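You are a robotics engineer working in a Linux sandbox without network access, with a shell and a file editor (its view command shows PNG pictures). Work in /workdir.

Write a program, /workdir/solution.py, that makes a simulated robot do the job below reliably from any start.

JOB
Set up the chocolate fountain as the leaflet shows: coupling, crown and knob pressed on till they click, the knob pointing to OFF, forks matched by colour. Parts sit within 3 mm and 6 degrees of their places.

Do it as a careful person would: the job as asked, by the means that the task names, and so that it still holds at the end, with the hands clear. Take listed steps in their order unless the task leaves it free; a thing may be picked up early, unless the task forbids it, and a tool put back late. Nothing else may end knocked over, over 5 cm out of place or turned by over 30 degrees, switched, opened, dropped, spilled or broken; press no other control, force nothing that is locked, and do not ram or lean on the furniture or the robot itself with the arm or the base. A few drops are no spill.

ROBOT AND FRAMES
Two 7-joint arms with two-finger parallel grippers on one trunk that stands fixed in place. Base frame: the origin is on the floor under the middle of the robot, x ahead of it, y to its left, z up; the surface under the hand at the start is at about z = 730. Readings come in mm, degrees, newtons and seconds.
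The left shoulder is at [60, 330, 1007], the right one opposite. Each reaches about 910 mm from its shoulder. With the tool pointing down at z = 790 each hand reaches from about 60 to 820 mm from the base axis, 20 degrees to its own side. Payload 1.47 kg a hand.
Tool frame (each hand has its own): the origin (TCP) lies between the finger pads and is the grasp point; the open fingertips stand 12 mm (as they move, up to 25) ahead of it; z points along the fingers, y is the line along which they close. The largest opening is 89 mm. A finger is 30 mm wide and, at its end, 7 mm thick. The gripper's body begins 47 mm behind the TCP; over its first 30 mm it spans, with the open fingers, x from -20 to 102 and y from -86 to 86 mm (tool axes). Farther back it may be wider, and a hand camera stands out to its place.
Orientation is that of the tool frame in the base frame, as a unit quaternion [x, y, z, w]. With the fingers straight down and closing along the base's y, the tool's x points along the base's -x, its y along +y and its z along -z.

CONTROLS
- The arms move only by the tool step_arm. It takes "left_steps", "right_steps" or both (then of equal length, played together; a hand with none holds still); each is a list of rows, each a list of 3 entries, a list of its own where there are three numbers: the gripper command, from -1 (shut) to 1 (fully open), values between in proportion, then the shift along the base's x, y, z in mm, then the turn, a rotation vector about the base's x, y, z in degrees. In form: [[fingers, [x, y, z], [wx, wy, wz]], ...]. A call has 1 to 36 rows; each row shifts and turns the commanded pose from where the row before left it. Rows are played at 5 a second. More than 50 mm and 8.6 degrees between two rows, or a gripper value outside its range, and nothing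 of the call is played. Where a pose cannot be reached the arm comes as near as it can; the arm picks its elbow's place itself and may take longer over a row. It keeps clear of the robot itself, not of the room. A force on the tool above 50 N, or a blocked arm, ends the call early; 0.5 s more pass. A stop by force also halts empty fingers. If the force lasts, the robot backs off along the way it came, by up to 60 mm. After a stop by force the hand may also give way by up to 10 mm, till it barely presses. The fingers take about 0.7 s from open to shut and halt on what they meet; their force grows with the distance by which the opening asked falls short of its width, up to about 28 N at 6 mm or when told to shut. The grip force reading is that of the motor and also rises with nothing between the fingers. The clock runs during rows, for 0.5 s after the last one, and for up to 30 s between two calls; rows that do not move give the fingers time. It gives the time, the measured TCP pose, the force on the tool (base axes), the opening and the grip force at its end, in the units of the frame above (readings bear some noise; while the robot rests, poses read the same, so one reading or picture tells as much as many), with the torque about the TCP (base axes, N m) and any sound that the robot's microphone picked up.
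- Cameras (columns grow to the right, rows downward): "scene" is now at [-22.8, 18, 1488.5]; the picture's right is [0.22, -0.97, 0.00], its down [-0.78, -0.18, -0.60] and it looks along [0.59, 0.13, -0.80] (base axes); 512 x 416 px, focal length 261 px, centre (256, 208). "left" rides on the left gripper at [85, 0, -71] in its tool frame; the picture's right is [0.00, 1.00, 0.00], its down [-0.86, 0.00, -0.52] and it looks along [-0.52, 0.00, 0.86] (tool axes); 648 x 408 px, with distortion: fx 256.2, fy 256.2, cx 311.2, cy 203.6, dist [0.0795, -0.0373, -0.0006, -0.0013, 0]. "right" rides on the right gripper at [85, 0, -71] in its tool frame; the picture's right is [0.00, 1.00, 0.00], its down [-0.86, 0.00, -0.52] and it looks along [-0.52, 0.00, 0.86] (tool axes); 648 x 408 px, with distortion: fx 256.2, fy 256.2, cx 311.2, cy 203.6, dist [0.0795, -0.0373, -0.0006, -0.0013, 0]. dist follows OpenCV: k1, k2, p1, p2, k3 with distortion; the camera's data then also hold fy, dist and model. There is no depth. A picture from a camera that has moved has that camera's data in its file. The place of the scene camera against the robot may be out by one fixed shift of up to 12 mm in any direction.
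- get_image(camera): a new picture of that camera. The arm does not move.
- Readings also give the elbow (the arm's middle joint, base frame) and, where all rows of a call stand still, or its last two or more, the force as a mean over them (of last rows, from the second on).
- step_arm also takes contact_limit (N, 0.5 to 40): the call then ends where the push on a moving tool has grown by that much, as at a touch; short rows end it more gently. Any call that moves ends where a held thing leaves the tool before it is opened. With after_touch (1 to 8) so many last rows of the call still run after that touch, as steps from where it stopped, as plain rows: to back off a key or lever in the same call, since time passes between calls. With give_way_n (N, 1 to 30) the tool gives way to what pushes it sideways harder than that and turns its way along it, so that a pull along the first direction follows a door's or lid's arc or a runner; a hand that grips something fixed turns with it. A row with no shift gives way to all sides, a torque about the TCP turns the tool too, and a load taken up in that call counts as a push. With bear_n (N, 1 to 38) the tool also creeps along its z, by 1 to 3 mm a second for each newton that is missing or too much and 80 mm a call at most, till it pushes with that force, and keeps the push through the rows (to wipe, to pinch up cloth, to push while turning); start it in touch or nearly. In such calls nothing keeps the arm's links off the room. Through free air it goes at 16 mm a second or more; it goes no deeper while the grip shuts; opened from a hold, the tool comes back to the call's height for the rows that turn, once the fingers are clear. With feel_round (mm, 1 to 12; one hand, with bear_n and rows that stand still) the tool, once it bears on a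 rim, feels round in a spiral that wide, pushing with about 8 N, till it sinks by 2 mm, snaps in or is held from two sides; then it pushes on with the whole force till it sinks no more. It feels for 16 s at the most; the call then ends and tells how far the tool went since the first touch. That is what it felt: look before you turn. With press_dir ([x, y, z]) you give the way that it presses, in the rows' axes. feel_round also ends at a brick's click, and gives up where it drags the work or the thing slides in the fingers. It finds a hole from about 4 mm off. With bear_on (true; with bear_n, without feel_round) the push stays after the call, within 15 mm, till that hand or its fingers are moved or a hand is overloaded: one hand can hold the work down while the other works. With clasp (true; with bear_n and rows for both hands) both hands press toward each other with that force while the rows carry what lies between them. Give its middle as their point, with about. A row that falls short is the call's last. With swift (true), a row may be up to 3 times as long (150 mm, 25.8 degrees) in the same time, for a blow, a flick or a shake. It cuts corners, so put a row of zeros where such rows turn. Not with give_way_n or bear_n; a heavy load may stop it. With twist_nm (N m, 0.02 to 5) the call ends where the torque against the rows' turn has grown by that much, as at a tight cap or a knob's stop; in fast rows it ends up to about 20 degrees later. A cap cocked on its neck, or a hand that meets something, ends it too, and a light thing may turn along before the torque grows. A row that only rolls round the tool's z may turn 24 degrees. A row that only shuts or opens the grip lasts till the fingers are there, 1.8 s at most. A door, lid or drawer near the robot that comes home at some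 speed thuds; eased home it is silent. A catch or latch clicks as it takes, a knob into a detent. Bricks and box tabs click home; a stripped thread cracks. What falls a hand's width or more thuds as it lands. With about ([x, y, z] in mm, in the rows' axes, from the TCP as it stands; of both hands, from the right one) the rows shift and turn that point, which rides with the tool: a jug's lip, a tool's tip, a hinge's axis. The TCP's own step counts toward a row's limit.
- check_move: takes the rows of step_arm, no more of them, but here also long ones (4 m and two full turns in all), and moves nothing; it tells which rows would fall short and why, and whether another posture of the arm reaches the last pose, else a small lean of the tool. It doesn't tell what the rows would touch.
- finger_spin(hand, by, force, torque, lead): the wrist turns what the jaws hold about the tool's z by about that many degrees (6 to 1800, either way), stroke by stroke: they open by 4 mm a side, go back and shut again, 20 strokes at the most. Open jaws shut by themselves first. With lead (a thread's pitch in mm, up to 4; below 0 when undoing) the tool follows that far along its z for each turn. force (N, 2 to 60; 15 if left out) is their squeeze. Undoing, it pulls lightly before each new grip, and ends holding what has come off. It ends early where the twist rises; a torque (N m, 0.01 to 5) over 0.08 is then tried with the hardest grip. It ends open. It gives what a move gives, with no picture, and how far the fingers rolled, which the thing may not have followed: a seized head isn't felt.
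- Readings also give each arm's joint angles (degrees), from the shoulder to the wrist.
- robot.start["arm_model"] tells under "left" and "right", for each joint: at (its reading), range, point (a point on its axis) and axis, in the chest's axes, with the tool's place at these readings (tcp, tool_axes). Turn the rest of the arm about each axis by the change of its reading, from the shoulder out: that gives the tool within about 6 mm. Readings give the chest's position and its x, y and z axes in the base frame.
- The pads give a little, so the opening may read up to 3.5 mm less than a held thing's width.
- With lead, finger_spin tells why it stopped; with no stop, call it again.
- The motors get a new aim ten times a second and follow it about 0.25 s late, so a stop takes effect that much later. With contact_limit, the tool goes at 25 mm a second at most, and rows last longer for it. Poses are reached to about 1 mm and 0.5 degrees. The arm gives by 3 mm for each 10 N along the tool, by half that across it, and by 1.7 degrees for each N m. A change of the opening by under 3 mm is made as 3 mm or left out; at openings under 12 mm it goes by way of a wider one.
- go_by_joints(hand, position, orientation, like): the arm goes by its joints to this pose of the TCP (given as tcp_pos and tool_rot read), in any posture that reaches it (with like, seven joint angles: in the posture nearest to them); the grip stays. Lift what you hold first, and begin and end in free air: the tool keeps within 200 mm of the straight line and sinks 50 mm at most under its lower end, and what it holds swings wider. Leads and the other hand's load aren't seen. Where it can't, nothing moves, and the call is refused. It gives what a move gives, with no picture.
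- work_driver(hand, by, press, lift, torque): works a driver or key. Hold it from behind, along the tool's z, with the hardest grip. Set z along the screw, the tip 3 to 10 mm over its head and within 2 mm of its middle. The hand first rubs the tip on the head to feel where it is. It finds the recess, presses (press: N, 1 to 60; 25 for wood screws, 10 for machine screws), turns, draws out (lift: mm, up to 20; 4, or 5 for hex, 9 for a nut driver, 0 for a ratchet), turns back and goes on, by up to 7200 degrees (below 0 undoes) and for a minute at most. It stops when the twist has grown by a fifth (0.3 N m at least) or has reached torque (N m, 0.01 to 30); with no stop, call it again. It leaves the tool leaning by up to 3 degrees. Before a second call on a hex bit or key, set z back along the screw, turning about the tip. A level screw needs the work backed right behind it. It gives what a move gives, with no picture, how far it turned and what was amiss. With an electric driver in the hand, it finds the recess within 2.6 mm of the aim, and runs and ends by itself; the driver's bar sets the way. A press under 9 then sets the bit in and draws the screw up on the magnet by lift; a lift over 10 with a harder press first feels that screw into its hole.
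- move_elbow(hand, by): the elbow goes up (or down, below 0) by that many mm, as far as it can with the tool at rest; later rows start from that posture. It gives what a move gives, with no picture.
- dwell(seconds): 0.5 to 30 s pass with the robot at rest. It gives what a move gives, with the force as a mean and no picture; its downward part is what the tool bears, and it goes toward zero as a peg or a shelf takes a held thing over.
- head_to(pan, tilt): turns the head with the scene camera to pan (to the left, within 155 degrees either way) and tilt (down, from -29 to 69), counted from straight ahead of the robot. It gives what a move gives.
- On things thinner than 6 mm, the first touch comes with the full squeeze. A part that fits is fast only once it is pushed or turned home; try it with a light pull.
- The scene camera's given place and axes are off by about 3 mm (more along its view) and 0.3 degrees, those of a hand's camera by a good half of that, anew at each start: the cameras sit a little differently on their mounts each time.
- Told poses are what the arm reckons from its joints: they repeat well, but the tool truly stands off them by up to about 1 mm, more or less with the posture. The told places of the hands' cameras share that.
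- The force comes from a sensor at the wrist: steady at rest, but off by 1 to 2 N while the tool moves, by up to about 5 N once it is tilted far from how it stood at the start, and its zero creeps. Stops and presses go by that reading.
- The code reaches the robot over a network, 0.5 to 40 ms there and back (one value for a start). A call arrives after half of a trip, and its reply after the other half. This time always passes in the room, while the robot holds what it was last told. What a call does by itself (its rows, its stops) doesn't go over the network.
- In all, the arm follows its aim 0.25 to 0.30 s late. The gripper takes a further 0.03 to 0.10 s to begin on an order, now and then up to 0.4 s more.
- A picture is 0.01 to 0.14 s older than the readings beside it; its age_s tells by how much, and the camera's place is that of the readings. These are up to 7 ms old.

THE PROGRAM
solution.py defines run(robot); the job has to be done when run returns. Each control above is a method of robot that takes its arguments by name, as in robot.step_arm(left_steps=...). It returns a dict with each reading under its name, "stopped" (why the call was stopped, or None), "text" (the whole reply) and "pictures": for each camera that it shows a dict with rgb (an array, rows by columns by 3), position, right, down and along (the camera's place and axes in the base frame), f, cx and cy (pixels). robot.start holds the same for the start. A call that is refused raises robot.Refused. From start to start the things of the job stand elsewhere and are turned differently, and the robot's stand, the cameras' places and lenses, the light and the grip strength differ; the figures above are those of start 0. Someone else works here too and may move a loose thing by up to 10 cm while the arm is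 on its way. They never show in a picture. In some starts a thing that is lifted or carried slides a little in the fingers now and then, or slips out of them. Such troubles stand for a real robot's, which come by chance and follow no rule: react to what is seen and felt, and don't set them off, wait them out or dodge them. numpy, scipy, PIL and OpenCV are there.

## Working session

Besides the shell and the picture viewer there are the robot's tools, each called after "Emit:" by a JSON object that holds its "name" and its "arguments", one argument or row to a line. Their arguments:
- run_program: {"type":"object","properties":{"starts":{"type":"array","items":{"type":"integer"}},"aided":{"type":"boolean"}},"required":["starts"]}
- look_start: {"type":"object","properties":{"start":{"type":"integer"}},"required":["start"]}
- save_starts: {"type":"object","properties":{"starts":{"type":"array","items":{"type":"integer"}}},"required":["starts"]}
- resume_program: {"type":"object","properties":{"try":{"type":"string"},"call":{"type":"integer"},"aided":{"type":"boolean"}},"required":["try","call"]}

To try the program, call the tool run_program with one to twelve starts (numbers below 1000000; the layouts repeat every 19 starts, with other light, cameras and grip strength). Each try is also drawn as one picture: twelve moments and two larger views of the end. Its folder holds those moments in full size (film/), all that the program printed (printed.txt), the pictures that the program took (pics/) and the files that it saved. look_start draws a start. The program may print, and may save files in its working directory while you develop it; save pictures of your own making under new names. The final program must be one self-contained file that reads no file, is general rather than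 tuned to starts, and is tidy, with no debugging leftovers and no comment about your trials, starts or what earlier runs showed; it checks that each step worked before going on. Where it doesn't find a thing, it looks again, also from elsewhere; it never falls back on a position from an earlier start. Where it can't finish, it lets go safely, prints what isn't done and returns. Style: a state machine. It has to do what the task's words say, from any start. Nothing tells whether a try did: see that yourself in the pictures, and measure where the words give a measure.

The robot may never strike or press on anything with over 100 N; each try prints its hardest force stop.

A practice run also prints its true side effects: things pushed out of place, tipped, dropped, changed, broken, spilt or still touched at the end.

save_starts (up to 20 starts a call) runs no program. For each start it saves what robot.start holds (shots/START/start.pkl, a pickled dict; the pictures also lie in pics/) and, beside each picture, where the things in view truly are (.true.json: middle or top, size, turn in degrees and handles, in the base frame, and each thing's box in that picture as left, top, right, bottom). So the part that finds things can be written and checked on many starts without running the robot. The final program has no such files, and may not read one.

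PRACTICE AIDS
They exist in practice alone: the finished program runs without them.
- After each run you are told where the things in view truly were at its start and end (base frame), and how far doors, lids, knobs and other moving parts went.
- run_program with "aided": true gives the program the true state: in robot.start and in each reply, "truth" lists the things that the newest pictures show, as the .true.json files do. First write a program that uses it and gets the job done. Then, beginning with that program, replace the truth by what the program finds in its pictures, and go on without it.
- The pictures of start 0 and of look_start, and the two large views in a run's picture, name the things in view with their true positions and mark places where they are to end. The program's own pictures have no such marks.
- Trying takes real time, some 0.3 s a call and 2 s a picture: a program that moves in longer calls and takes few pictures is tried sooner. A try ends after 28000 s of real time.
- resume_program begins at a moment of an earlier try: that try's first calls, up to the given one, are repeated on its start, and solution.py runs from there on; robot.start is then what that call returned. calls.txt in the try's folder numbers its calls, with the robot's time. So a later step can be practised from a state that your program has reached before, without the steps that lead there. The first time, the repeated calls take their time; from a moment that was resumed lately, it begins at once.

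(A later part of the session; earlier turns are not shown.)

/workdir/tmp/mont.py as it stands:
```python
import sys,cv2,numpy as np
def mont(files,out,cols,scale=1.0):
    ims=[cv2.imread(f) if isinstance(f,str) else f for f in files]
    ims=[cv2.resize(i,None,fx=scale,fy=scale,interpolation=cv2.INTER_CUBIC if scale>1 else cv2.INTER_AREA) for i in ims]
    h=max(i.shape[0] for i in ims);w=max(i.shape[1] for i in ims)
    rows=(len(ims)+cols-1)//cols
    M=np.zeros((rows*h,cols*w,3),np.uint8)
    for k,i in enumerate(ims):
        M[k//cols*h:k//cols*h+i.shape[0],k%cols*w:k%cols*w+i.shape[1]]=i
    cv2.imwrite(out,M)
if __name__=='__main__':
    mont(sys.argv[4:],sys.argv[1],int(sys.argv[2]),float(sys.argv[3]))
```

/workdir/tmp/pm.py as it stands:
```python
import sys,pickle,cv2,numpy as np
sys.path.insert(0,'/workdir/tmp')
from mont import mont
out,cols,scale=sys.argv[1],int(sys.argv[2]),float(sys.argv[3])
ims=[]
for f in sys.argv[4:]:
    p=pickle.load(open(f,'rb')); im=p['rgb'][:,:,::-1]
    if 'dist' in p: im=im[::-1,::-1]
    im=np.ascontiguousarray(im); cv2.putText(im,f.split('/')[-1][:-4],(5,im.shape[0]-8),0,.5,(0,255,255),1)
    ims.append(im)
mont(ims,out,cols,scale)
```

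View /workdir/tmp/a.png

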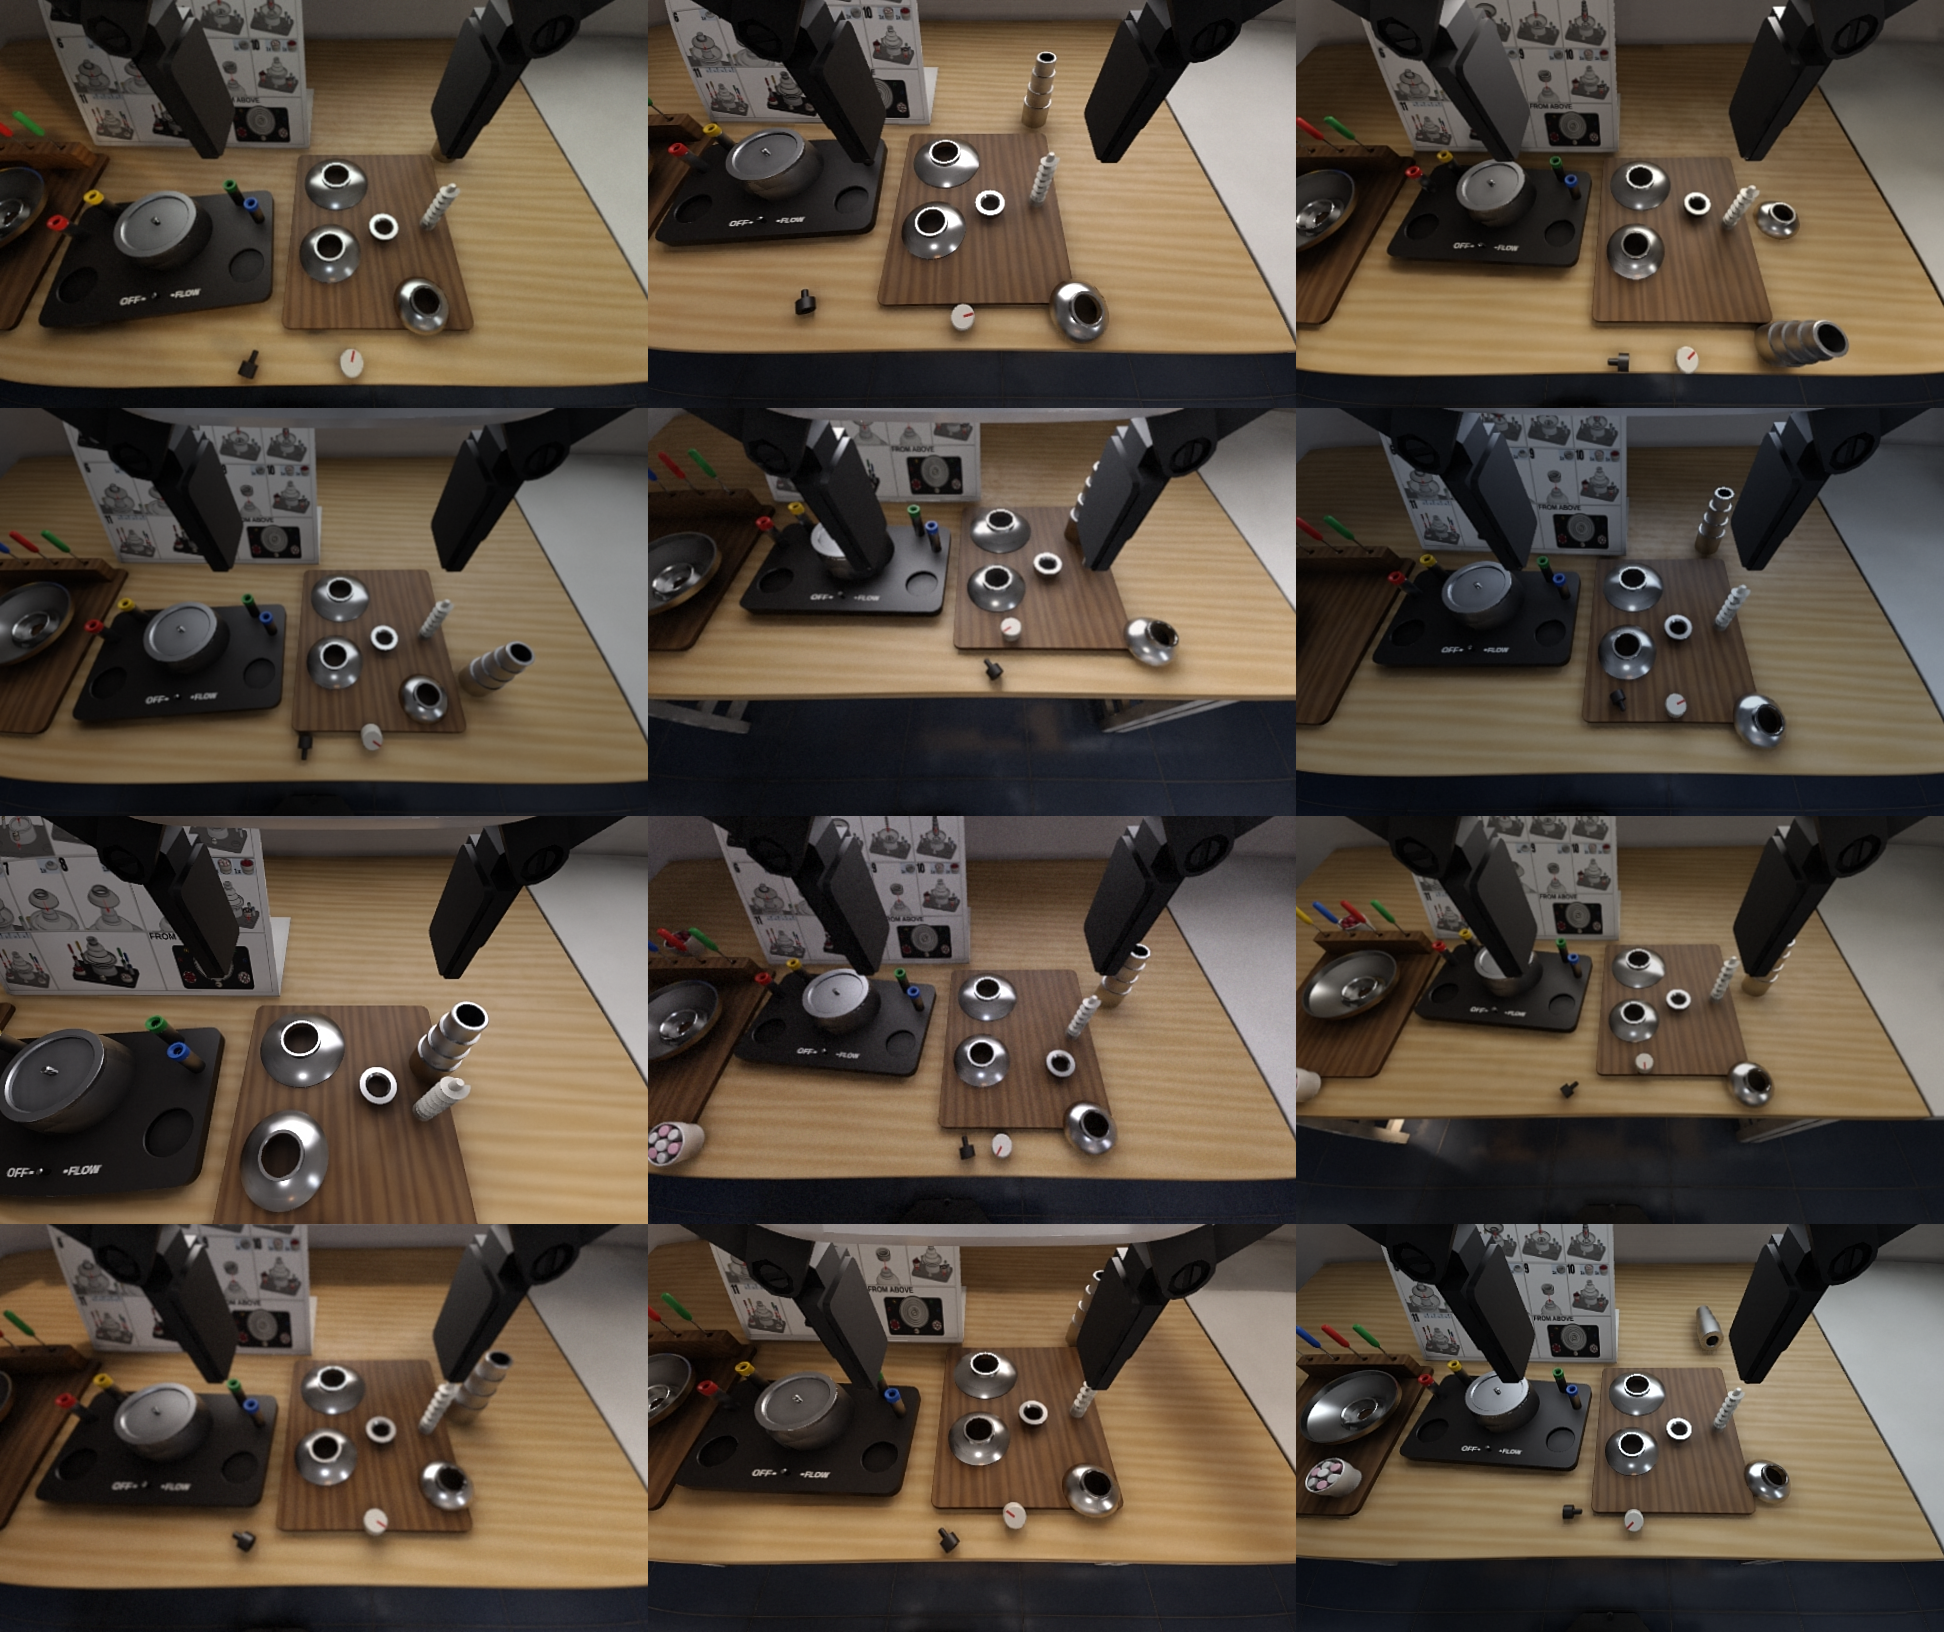

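View /workdir/tmp/b.png

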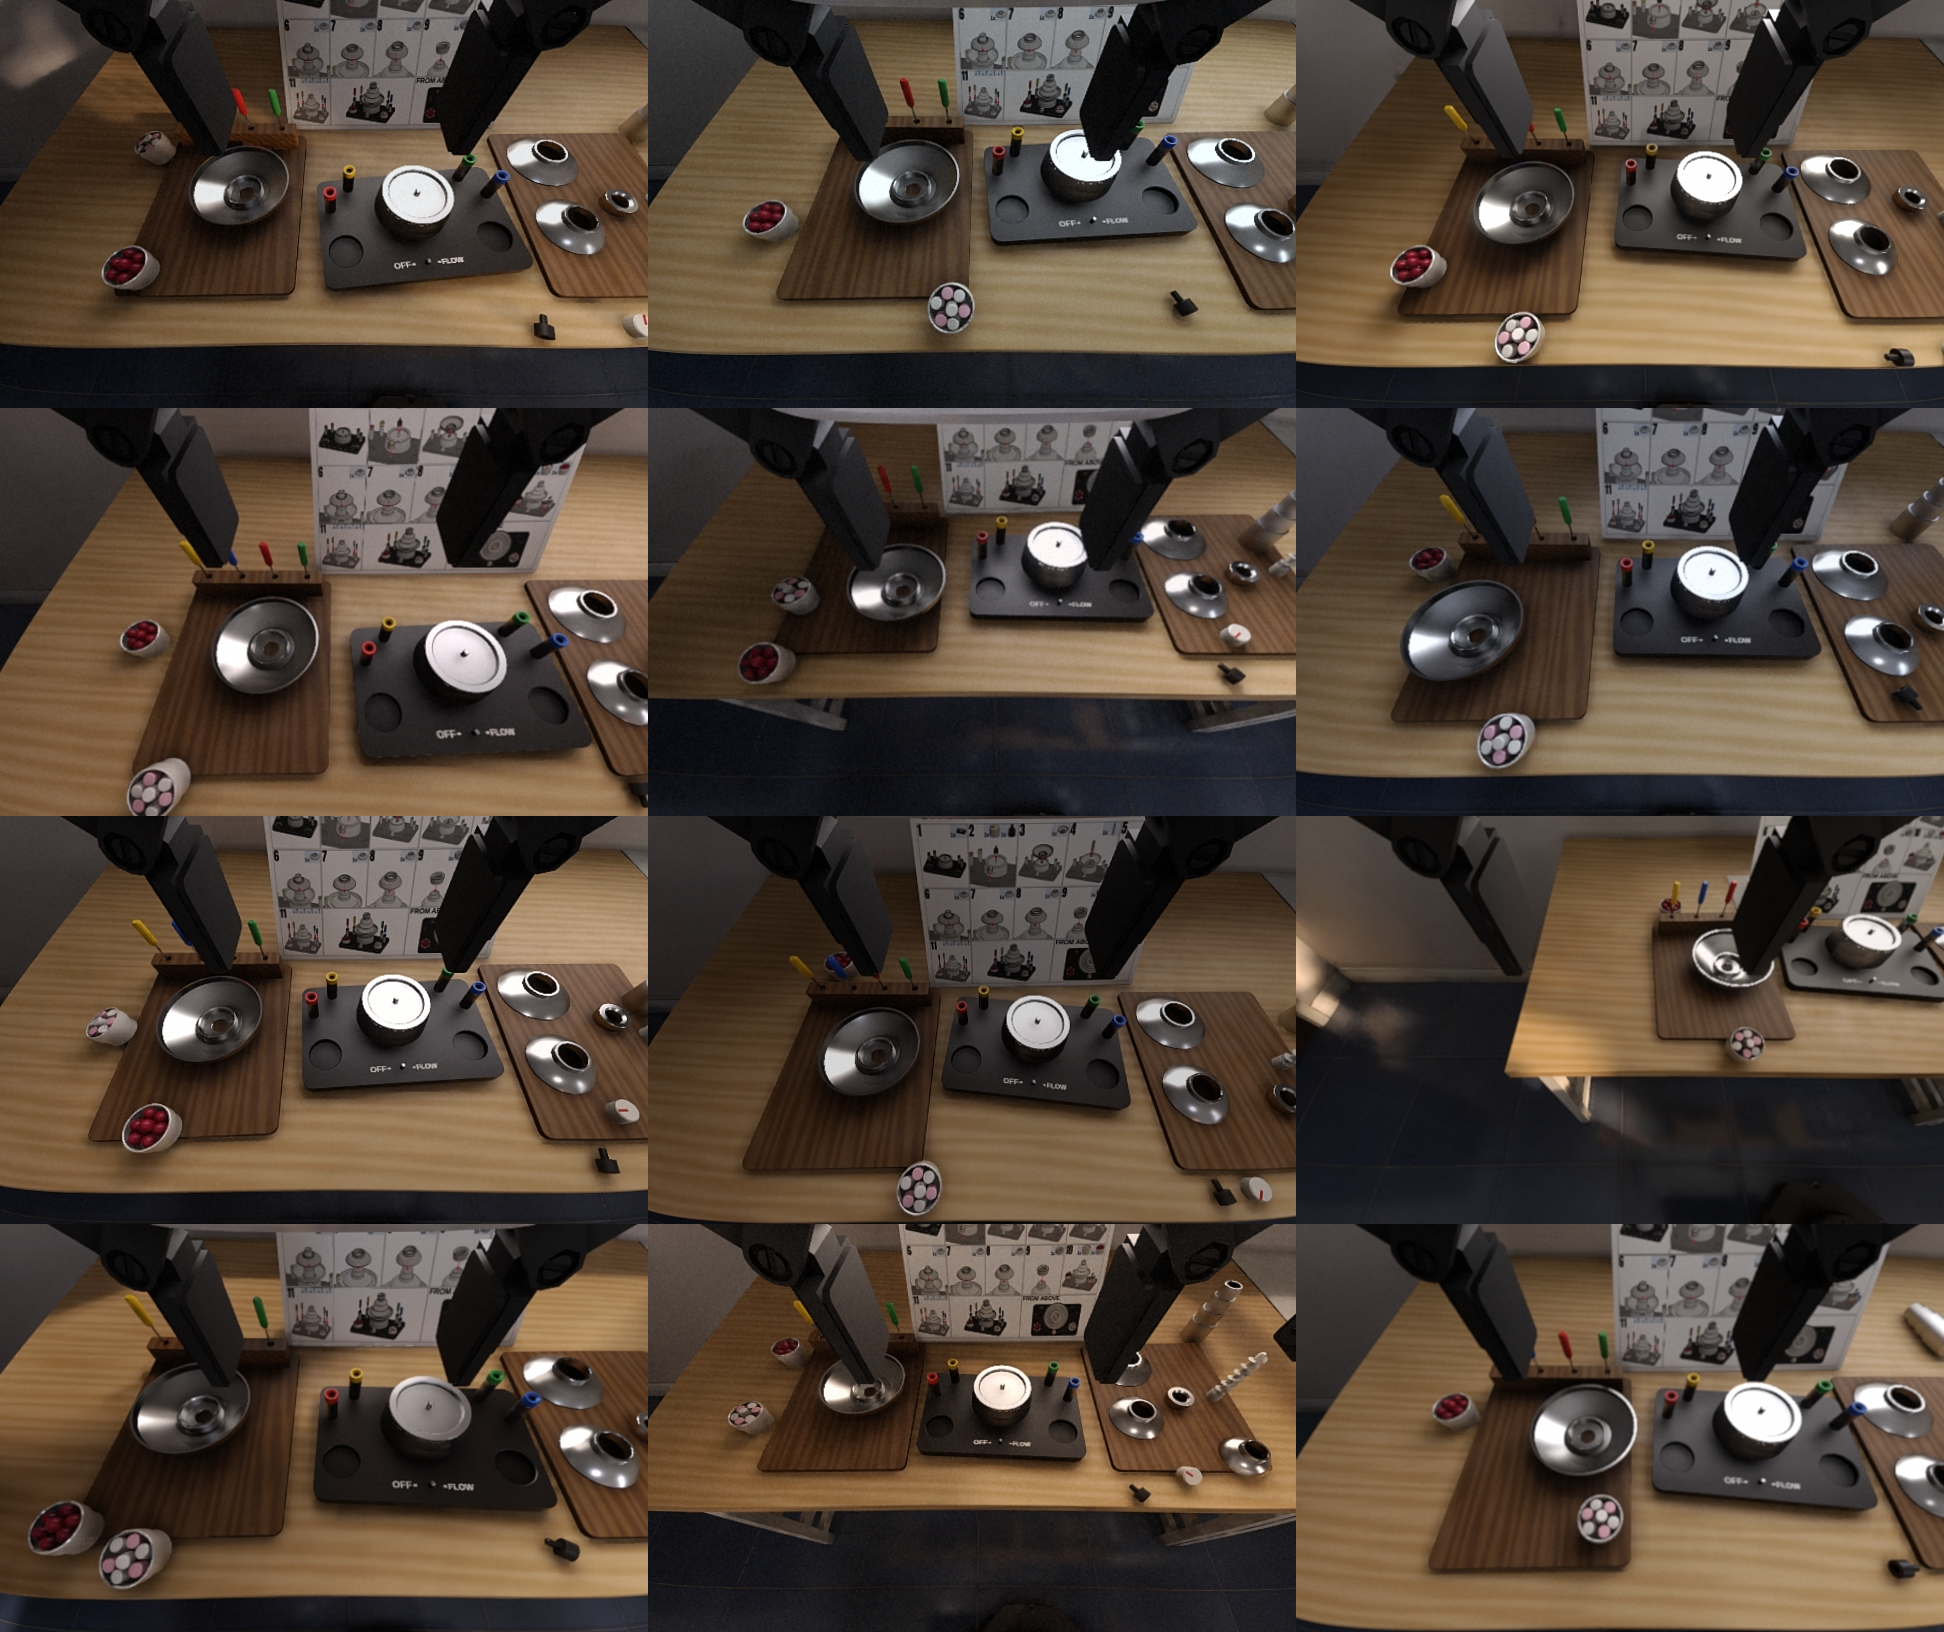

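```bash
cd /workdir; cat > tmp/lib1.py <<'E'
import numpy as np, cv2, pickle, time
from scipy.spatial.transform import Rotation as Rot
CAM=np.array([85,0,-71.])
def Rz(a): return Rot.from_euler('z',a,degrees=True).as_matrix()
def Ry(a): return Rot.from_euler('y',a,degrees=True).as_matrix()
def Rx(a): return Rot.from_euler('x',a,degrees=True).as_matrix()
def tool(az,tilt=0):
    # camera side toward az, fingers leaning toward az by tilt
    return Rz(az)@Ry(-tilt)@np.diag([1.,-1,-1])
SH={'left':np.array([60,330,1007.]),'right':np.array([60,-330,1007.])}
class B:
    def __init__(s,robot):
        s.r=robot; s.last=robot.start; s.g={'left':1.,'right':1.}; s.n=0
        s.cmd={h:s.pose(h) for h in s.g}
    def pose(s,h):
        return np.array(s.last[h+'_tcp_pos']),Rot.from_quat(s.last[h+'_tool_rot']).as_matrix()
    def extra(s):
        return [l for l in s.last['text'].split('\n') if not l.startswith(('left_','right_','time','chest','head','left joints','right joints'))]
    def rep(s,h,tag=''):
        p,R=s.cmd[h]; p1,R1=s.pose(h)
        print(f"{s.last['time']:.1f}",tag,h,np.round(p,1),'err',np.round(p1-p,1),np.round(Rot.from_matrix(R1@R.T).as_rotvec(degrees=True),1),s.last['stopped'],np.round(s.last[h+'_joint angles']).astype(int).tolist(),'F',s.last[h+'_wrist_force'],'op',s.last[h+'_opening'],s.last[h+'_gripper_force'],s.extra())
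    def move(s,h,p=None,R=None,step=45,hold=0,**k):
        p0,R0=s.cmd[h]
        if R is None: R=R0
        if p is None: p=p0
        p=np.array(p,float)
        d=p-p0; w=Rot.from_matrix(R@R0.T).as_rotvec(degrees=True)
        n=int(max(1,np.ceil(np.linalg.norm(d)/step),np.ceil(np.linalg.norm(w)/8)))
        rows=[[s.g[h],list(map(float,d/n)),list(map(float,w/n))]]*n+[[s.g[h],[0,0,0],[0,0,0]]]*hold
        while rows:
            s.last=s.r.step_arm(**{h+'_steps':rows[:36]},**k); rows=rows[36:]
        s.cmd[h]=(p,R); s.rep(h)
        if s.last['stopped'] or np.linalg.norm(s.pose(h)[0]-p)>10: s.cmd[h]=s.pose(h)
        return s.last
    def by(s,h,d,**k): return s.move(h,s.cmd[h][0]+d,**k)
    def grip(s,h,mm):
        s.g[h]=float(np.clip(mm/44.5-1,-1,1))
        s.last=s.r.step_arm(**{h+'_steps':[[s.g[h],[0,0,0],[0,0,0]]]*2}); s.rep(h,'grip')
    def joints(s,h,p,R,like=None):
        k={} if like is None else dict(like=list(map(float,like)))
        s.last=s.r.go_by_joints(hand=h,position=list(map(float,p)),orientation=Rot.from_matrix(R).as_quat().tolist(),**k)
        s.cmd[h]=(np.array(p,float),R); s.rep(h,'J')
    def snap(s,c,name):
        r=s.r.get_image(camera=c); p=r['pictures'][c]
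        pickle.dump(dict(p,cam=c,truth=r.get('truth'),read={k:v for k,v in s.last.items() if k!='pictures'}),open(f'{name}.pkl','wb'))
        return p
    def view(s,h,name,target,dist,elev,az=0,off=8):
        # camera on the az side of the target, looking back at it from the given elevation
        d=-np.array([np.cos(np.radians(elev))*np.cos(np.radians(az)),np.cos(np.radians(elev))*np.sin(np.radians(az)),np.sin(np.radians(elev))])
        R=tool(az,elev-58.8-off)
        s.move(h,np.array(target)-d*dist-R@CAM,R,hold=2); s.snap(h,name)
E
cat tmp/lib1.py > solution.py; cat >> solution.py <<'E'
def run(robot):
    b=B(robot)
    b.joints('left',[450,330,1000],tool(0),[0,0,0,110,0,70,0])
    b.joints('right',[450,-330,1000],tool(0),[0,0,0,110,0,70,0])
    for h in ('left','right'):
        b.move(h,hold=3); b.snap(h,'o0'+h)
    b.move('left',[520,430,1020],tool(0,25),hold=2); b.snap('left','o1left')
    b.move('right',[520,-230,1020],tool(0,25),hold=2); b.snap('right','o1right')
    # gripper seen from the side
    b.move('left',[500,120,1030],tool(0),hold=2)
    b.move('right',[500,-100,1010],tool(90,110),hold=2); b.snap('right','g0')
    b.move('right',[500,-100,1080],tool(90,115),hold=2); b.snap('right','g1')
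    b.move('right',[500,-30,970],tool(90,115),hold=2); b.snap('right','g2')
    b.move('right',[500,-100,1010],tool(90,110),hold=2)
    b.move('left',[500,120,1030],tool(90),hold=2); b.snap('right','g3')
    b.move('right',[500,-20,970],tool(90,115),hold=2)
    for o in (89,55,25,0):
        b.grip('left',o); b.snap('right',f'g4_{o}'); b.snap('left',f'self_{o}')
    b.move('right',[500,-100,1010],tool(90,110),hold=2)
    b.move('left',[500,120,1030],tool(0),hold=2)
    b.move('right',[500,-20,970],tool(90,115),hold=2); b.snap('right','g5')
    b.move('right',[500,-50,930],tool(90,135),hold=2); b.snap('right','g6')
    b.snap('scene','sc')
E
```

```text
(no output)
```

Emit:
{"name": "run_program", "arguments": {
  "starts": [19],
  "aided": true
}}

```text
start 19: the program ran to its end; ended at 41 s after 40 calls; force stops 0; side effects: fo tier board is still touched; picture: runs/004_start19/film.png
truly, at the start (base frame, mm): fountain base middle [556.0, 160.0, 766.0], turned -95.0 degrees; fountain basin middle [562.0, 440.0, 759.0], turned -90.0 degrees; fountain auger middle [550.0, -240.0, 796.0], turned -90.0 degrees; fountain tower middle [671.0, -303.0, 793.0], turned -28.0 degrees; large tier middle [635.0, -90.0, 753.0], turned -90.0 degrees; middle tier middle [502.0, -80.0, 753.0], turned -90.0 degrees; small tier middle [399.0, -293.0, 749.0], turned -69.0 degrees; cup of raspberries middle [425.0, 610.0, 758.0], turned -101.0 degrees; cup of marshmallows middle [373.0, 352.0, 756.0], turned -120.0 degrees; fondue fork middle [679.0, 442.0, 801.0], turned -90.0 degrees; fondue fork middle [679.0, 554.0, 801.0], turned -90.0 degrees; fondue fork middle [679.0, 386.0, 801.0], turned -90.0 degrees; fondue fork middle [679.0, 498.0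, 801.0], turned -90.0 degrees; drive coupling middle [357.0, -70.0, 740.0], turned 91.0 degrees; fountain crown middle [518.0, -183.0, 749.0], turned -161.0 degrees; control knob middle [439.0, -167.0, 749.0], turned 81.0 degrees
truly, at the end (base frame, mm): fountain base middle [556.0, 160.0, 766.0], turned -95.0 degrees; fountain basin middle [562.0, 440.0, 759.0], turned -90.0 degrees; fountain auger middle [556.0, -233.0, 796.0], turned -90.0 degrees; fountain tower middle [671.0, -303.0, 793.0], turned -28.0 degrees; large tier middle [639.0, -84.0, 753.0], turned -90.0 degrees; middle tier middle [506.0, -74.0, 753.0], turned -90.0 degrees; small tier middle [400.0, -293.0, 748.0], turned -70.0 degrees; cup of raspberries middle [425.0, 610.0, 758.0], turned -101.0 degrees; cup of marshmallows middle [373.0, 352.0, 756.0], turned -120.0 degrees; fondue fork middle [679.0, 442.0, 801.0], turned -90.0 degrees; fondue fork middle [679.0, 554.0, 801.0], turned -90.0 degrees; fondue fork middle [679.0, 386.0, 801.0], turned -90.0 degrees; fondue fork middle [679.0, 498.0, 801.0], turned -90.0 degrees; drive coupling middle [357.0, -70.0, 740.0], turned 91.0 degrees; fountain crown middle [523.0, -177.0, 749.0], turned -161.0 degrees; control knob middle [444.0, -162.0, 749.0], turned 81.0 degrees
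-0.1, 0.4, 0.7] op 88.9 0.1 []
15.7  left [ 500.  120. 1030.] err [-0.3  0.  -0.1] [0. 0. 0.] None [10, 2, 16, 105, 0, 74, 26] F [0.5, 0.5, 0.0] op 88.9 0.0 []
19.6  right [ 500. -100. 1010.] err [ 0.5  0.5 -0.7] [0.1 0.  0.1] None [105, -100, -95, 133, 21, 36, -115] F [-0.2, 0.2, 1.7] op 88.9 0.0 []
21.0  right [ 500. -100. 1080.] err [ 0.1  0.8 -0.5] [0.  0.  0.1] None [107, -102, -87, 134, 25, 32, -112] F [-0.2, 0.4, 1.5] op 88.9 0.0 []
22.6  right [500. -30. 970.] err [ 0.1  0.8 -0.6] [-0.  0.  0.] None [118, -102, -100, 127, 34, 35, -134] F [-0.5, 0.0, 1.3] op 88.9 0.0 []
23.9  right [ 500. -100. 1010.] err [ 0.7  0.3 -0.5] [0.  0.1 0.2] None [106, -91, -96, 132, 34, 39, -124] F [-0.5, 0.8, 1.5] op 88.9 0.0 []
27.3  left [ 500.  120. 1030.] err [-0.3 -0.5  0. ] [ 0.1 -0.2  0. ] None [12, 2, 14, 105, -1, 74, 116] F [0.5, 0.0, -0.3] op 88.9 0.1 []
28.6  right [500. -20. 970.] err [ 0.3  0.5 -1.2] [-0.2 -0.1 -0.1] None [119, -103, -99, 127, 33, 33, -134] F [-0.4, 0.4, 1.6] op 88.9 0.0 []
29.6 grip left [ 500.  120. 1030.] err [-0.2 -0.5  0. ] [ 0.1 -0.2 -0.1] None [12, 2, 14, 105, -1, 74, 116] F [0.6, 0.4, -0.4] op 88.9 0.0 []
30.9 grip left [ 500.  120. 1030.] err [-0.2 -0.5  0. ] [ 0.1 -0.2 -0.1] None [12, 2, 14, 105, -1, 74, 116] F [0.6, 0.4, -0.3] op 55.0 0.1 []
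32.1 grip left [ 500.  120. 1030.] err [-0.2 -0.5  0. ] [ 0.1 -0.2 -0.1] None [12, 2, 14, 105, -1, 74, 116] F [0.5, 0.4, -0.3] op 25.0 0.0 []
33.3 grip left [ 500.  120. 1030.] err [-0.2 -0.5  0. ] [ 0.1 -0.2 -0.1] None [12, 2, 14, 105, -1, 74, 116] F [0.5, 0.4, -0.3] op 0.0 22.6 []
34.7  right [ 500. -100. 1010.] err [-0.3  0.9 -0.8] [ 0.2  0.2 -0.1] None [106, -91, -96, 132, 34, 39, -124] F [-0.5, 0.3, 1.7] op 88.9 0.0 []
38.0  left [ 500.  120. 1030.] err [ 0.2 -0.3  0. ] [-0.1  0.   0.1] None [11, 2, 15, 105, 0, 74, 26] F [0.6, 0.5, -0.3] op 0.0 22.5 []
39.4  right [500. -20. 970.] err [ 0.2  0.9 -1.1] [ 0.1  0.1 -0. ] None [119, -103, -100, 127, 34, 33, -134] F [0.0, 0.3, 1.3] op 88.9 0.0 []
40.7  right [500. -50. 930.] err [ 0.5  0.3 23.5] [-1.7 -1.4 -0.1] stopped in row 5 (right hand): the arm was blocked (hand on something outside); the commanded pose is now the measured one [121, -108, -108, 117, 40, 56, -147] F [0.3, 0.0, 1.1] op 88.9 0.1 ['the right wrist leant on something, up to 49 N', 'hardest press of base, trunk or arm so far: 49 N', 'stops so far: 1', 'stopped in row 5 (right hand): the arm was blocked (hand on something outside); the commanded pose is now the measured one']
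```

```bash
cd /workdir; head -8 runs/004_start19/printed.txt; sed -i "s/if 'dist' in p: im=im\[::-1,::-1\]/pass/" tmp/pm.py; cd runs/004_start19; python3 ../../tmp/pm.py ../../tmp/a.png 3 1 o0left.pkl o0right.pkl o1left.pkl o1right.pkl g0.pkl g1.pkl g2.pkl g3.pkl g5.pkl;  python3 ../../tmp/pm.py ../../tmp/b.png 3 1 g4_89.pkl g4_55.pkl g4_25.pkl g4_0.pkl self_89.pkl self_55.pkl self_25.pkl self_0.pkl sc.pkl
```

```text
3.4 J left [ 450.  330. 1000.] err [ 0.4 -0.5 -0.3] [ 0.   0.3 -0.1] None [0, -16, 0, 128, 0, 68, 0] F [0.6, 0.5, -0.3] op 88.9 0.1 []
7.1 J right [ 450. -330. 1000.] err [-0.3 -0.3 -0.4] [-0.2 -0.1 -0.2] None [-1, -17, 1, 129, 0, 68, 0] F [0.0, -0.2, 0.5] op 88.9 0.1 []
8.4  left [ 450.  330. 1000.] err [ 0.3 -0.5 -0.1] [ 0.   0.2 -0.2] None [1, -16, 0, 128, 0, 68, 0] F [0.7, 0.5, -0.4] op 88.9 0.2 []
9.8  right [ 450. -330. 1000.] err [-0.2 -0.1 -0.3] [-0.2 -0.1 -0.1] None [-1, -17, 1, 128, 0, 68, 0] F [-0.1, -0.2, 0.5] op 88.9 0.1 []
11.6  left [ 520.  430. 1020.] err [ 0.2  0.7 -0.2] [0.2 0.  0. ] None [-2, -18, -11, 135, 4, 38, -16] F [0.4, -0.4, -0.5] op 88.9 0.0 []
13.3  right [ 520. -230. 1020.] err [-0.3  0.4  0.5] [0.2 0.2 0. ] None [2, -18, 11, 135, -3, 39, 16] F [-0.1, 0.4, 0.7] op 88.9 0.1 []
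15.7  left [ 500.  120. 1030.] err [-0.3  0.  -0.1] [0. 0. 0.] None [10, 2, 16, 105, 0, 74, 26] F [0.5, 0.5, 0.0] op 88.9 0.0 []
19.6  right [ 500. -100. 1010.] err [ 0.5  0.5 -0.7] [0.1 0.  0.1] None [105, -100, -95, 133, 21, 36, -115] F [-0.2, 0.2, 1.7] op 88.9 0.0 []
```

View /workdir/tmp/a.png

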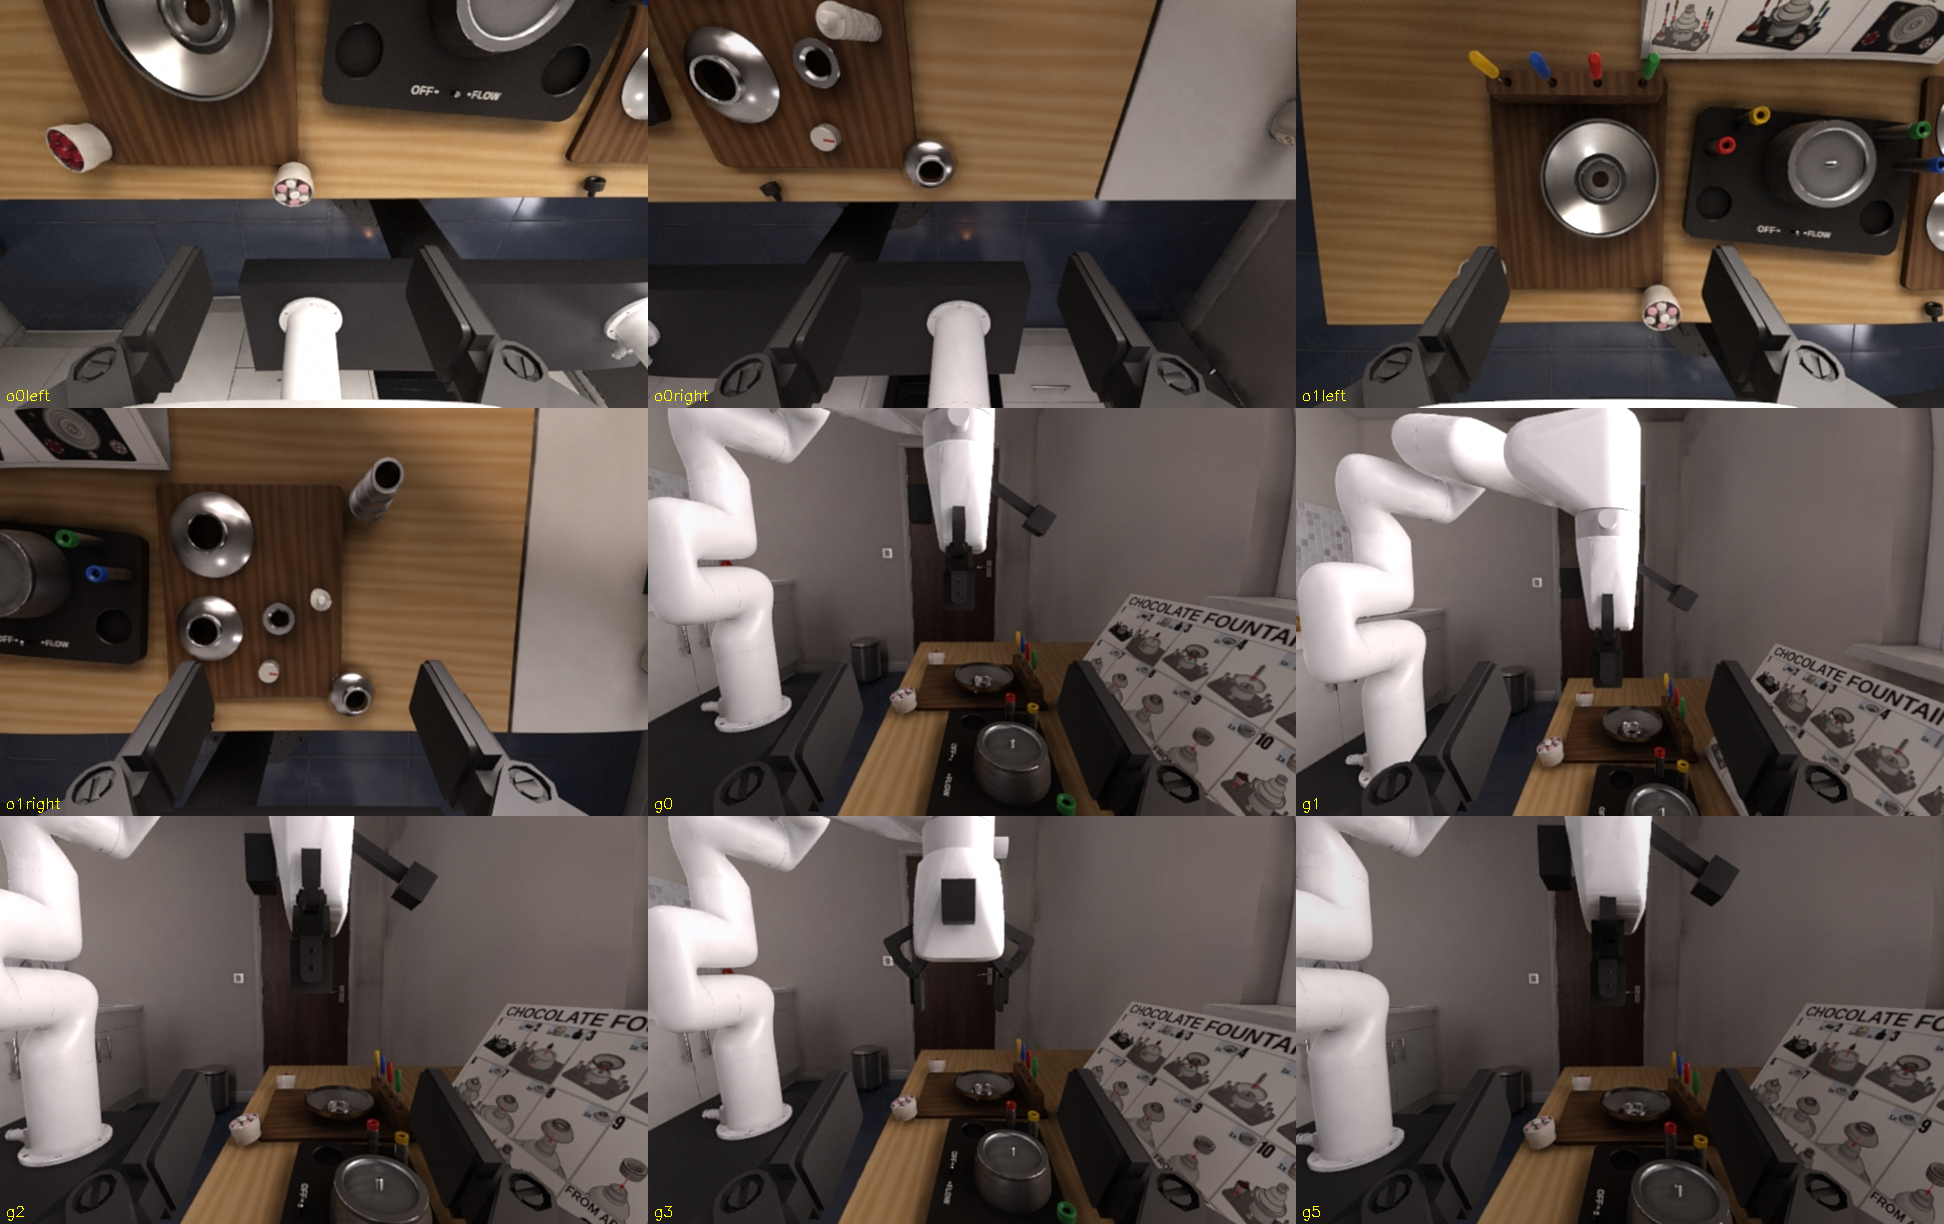

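View /workdir/tmp/b.png

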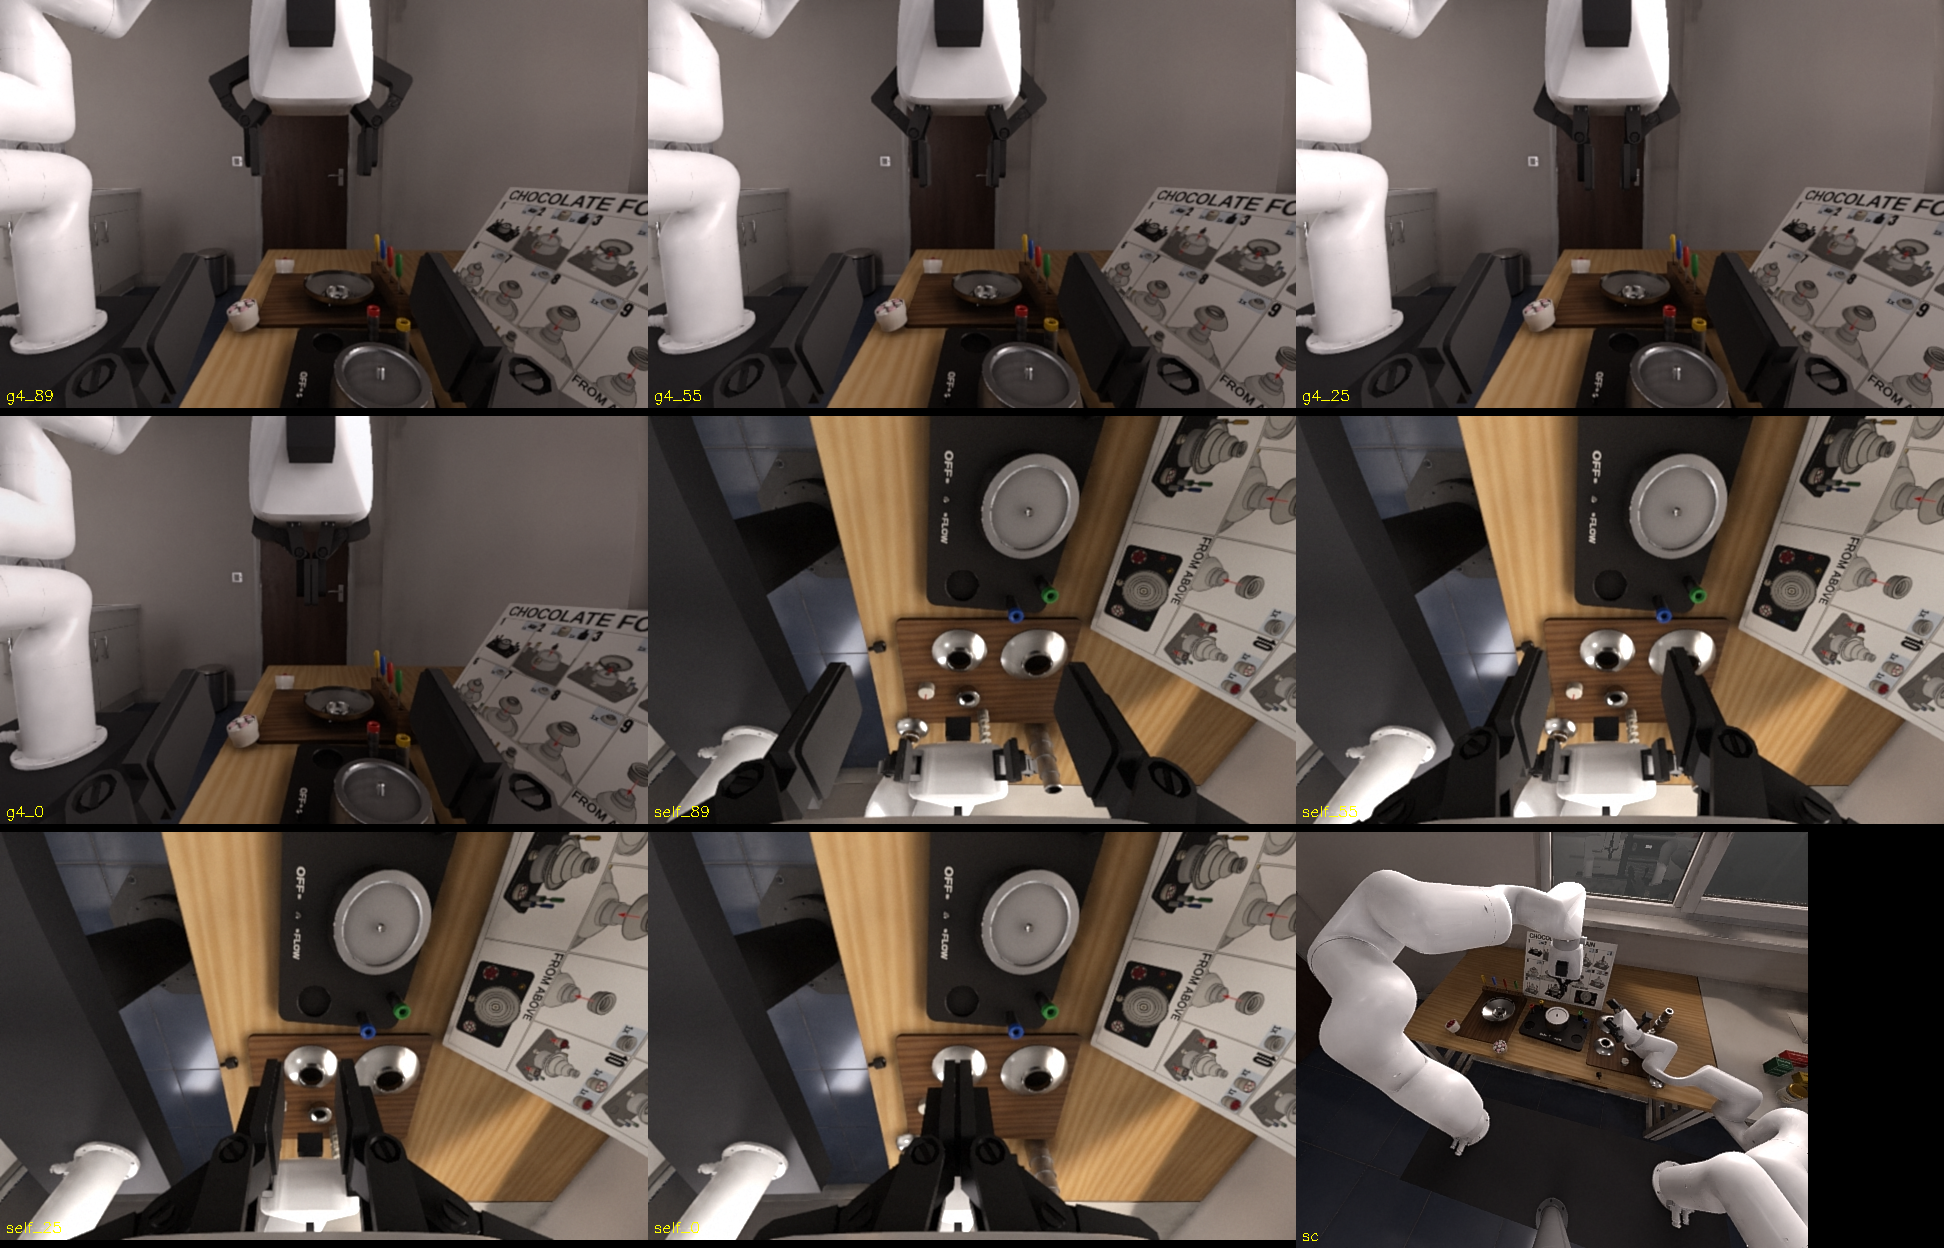

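```bash
cd /workdir; cat >> tmp/lib1.py <<'E'
def tip(o): return 12+np.sqrt(55**2-(o/2-8.98)**2)-42.04
E
cat tmp/lib1.py > solution.py; cat >> solution.py <<'E'
def run(robot):
    b=B(robot)
    b.joints('left',[450,330,1100],tool(0),[0,0,0,110,0,70,0])
    b.joints('right',[450,-330,1000],tool(0),[0,0,0,110,0,70,0])
    R=tool(-90,112); b.move('left',np.array([480,125,1170])-R@CAM,R,hold=2)
    h='right'
    def show(name,x,y,ztip,w,drop,az=0,views=((0,0),(90,30),(90,60),(90,88)),back=None):
        b.move(h,[x,y,950],tool(az)); b.grip(h,w+20)
        b.move(h,[x,y,ztip+tip(w)+45],hold=1); b.snap(h,name+'_pre')
        b.move(h,[x,y,ztip+tip(w)],step=20,hold=1); b.snap(h,name+'_at')
        b.grip(h,0); b.move(h,[x,y,800+100+(100 if drop>40 else 0)],step=25,hold=1); b.snap(h,name+'_held')
        b.move(h,[480,-120,1150],tool(0))
        for k,(a,t) in enumerate(views):
            R=tool(a,t); b.move(h,np.array([480,-5-(0 if drop<40 else 20),1170])-R[:,2]*(tip(w)+(drop if t>45 else drop/2)),R,hold=2); b.snap('left',f'{name}_{k}')
        b.move(h,[480,-120,1150],tool(0))
        if back: x,y,ztip=back
        b.move(h,[x,y,1000],tool(az)); b.move(h,[x,y,ztip+tip(w)+12]);b.move(h,[x,y,ztip+tip(w)+.3],step=5,contact_limit=8)
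        b.grip(h,w+20); b.move(h,[x,y,950])
    show('tower',671,-303,838,32,108,back=(600,-520,838))
    show('auger',550,-240,827,20,87)
    show('knob',439,-167,749,29,9)
    show('crown',518,-183,750,45,10)
    show('large',635,-90,760.5,52,20)
    show('middle',502,-80,760.5,46,20)
    show('coup',357,-70,733,21,0,az=10,views=((0,0),(90,0),(-90,0),(-90,-20)))
E
```

```text
(no output)
```

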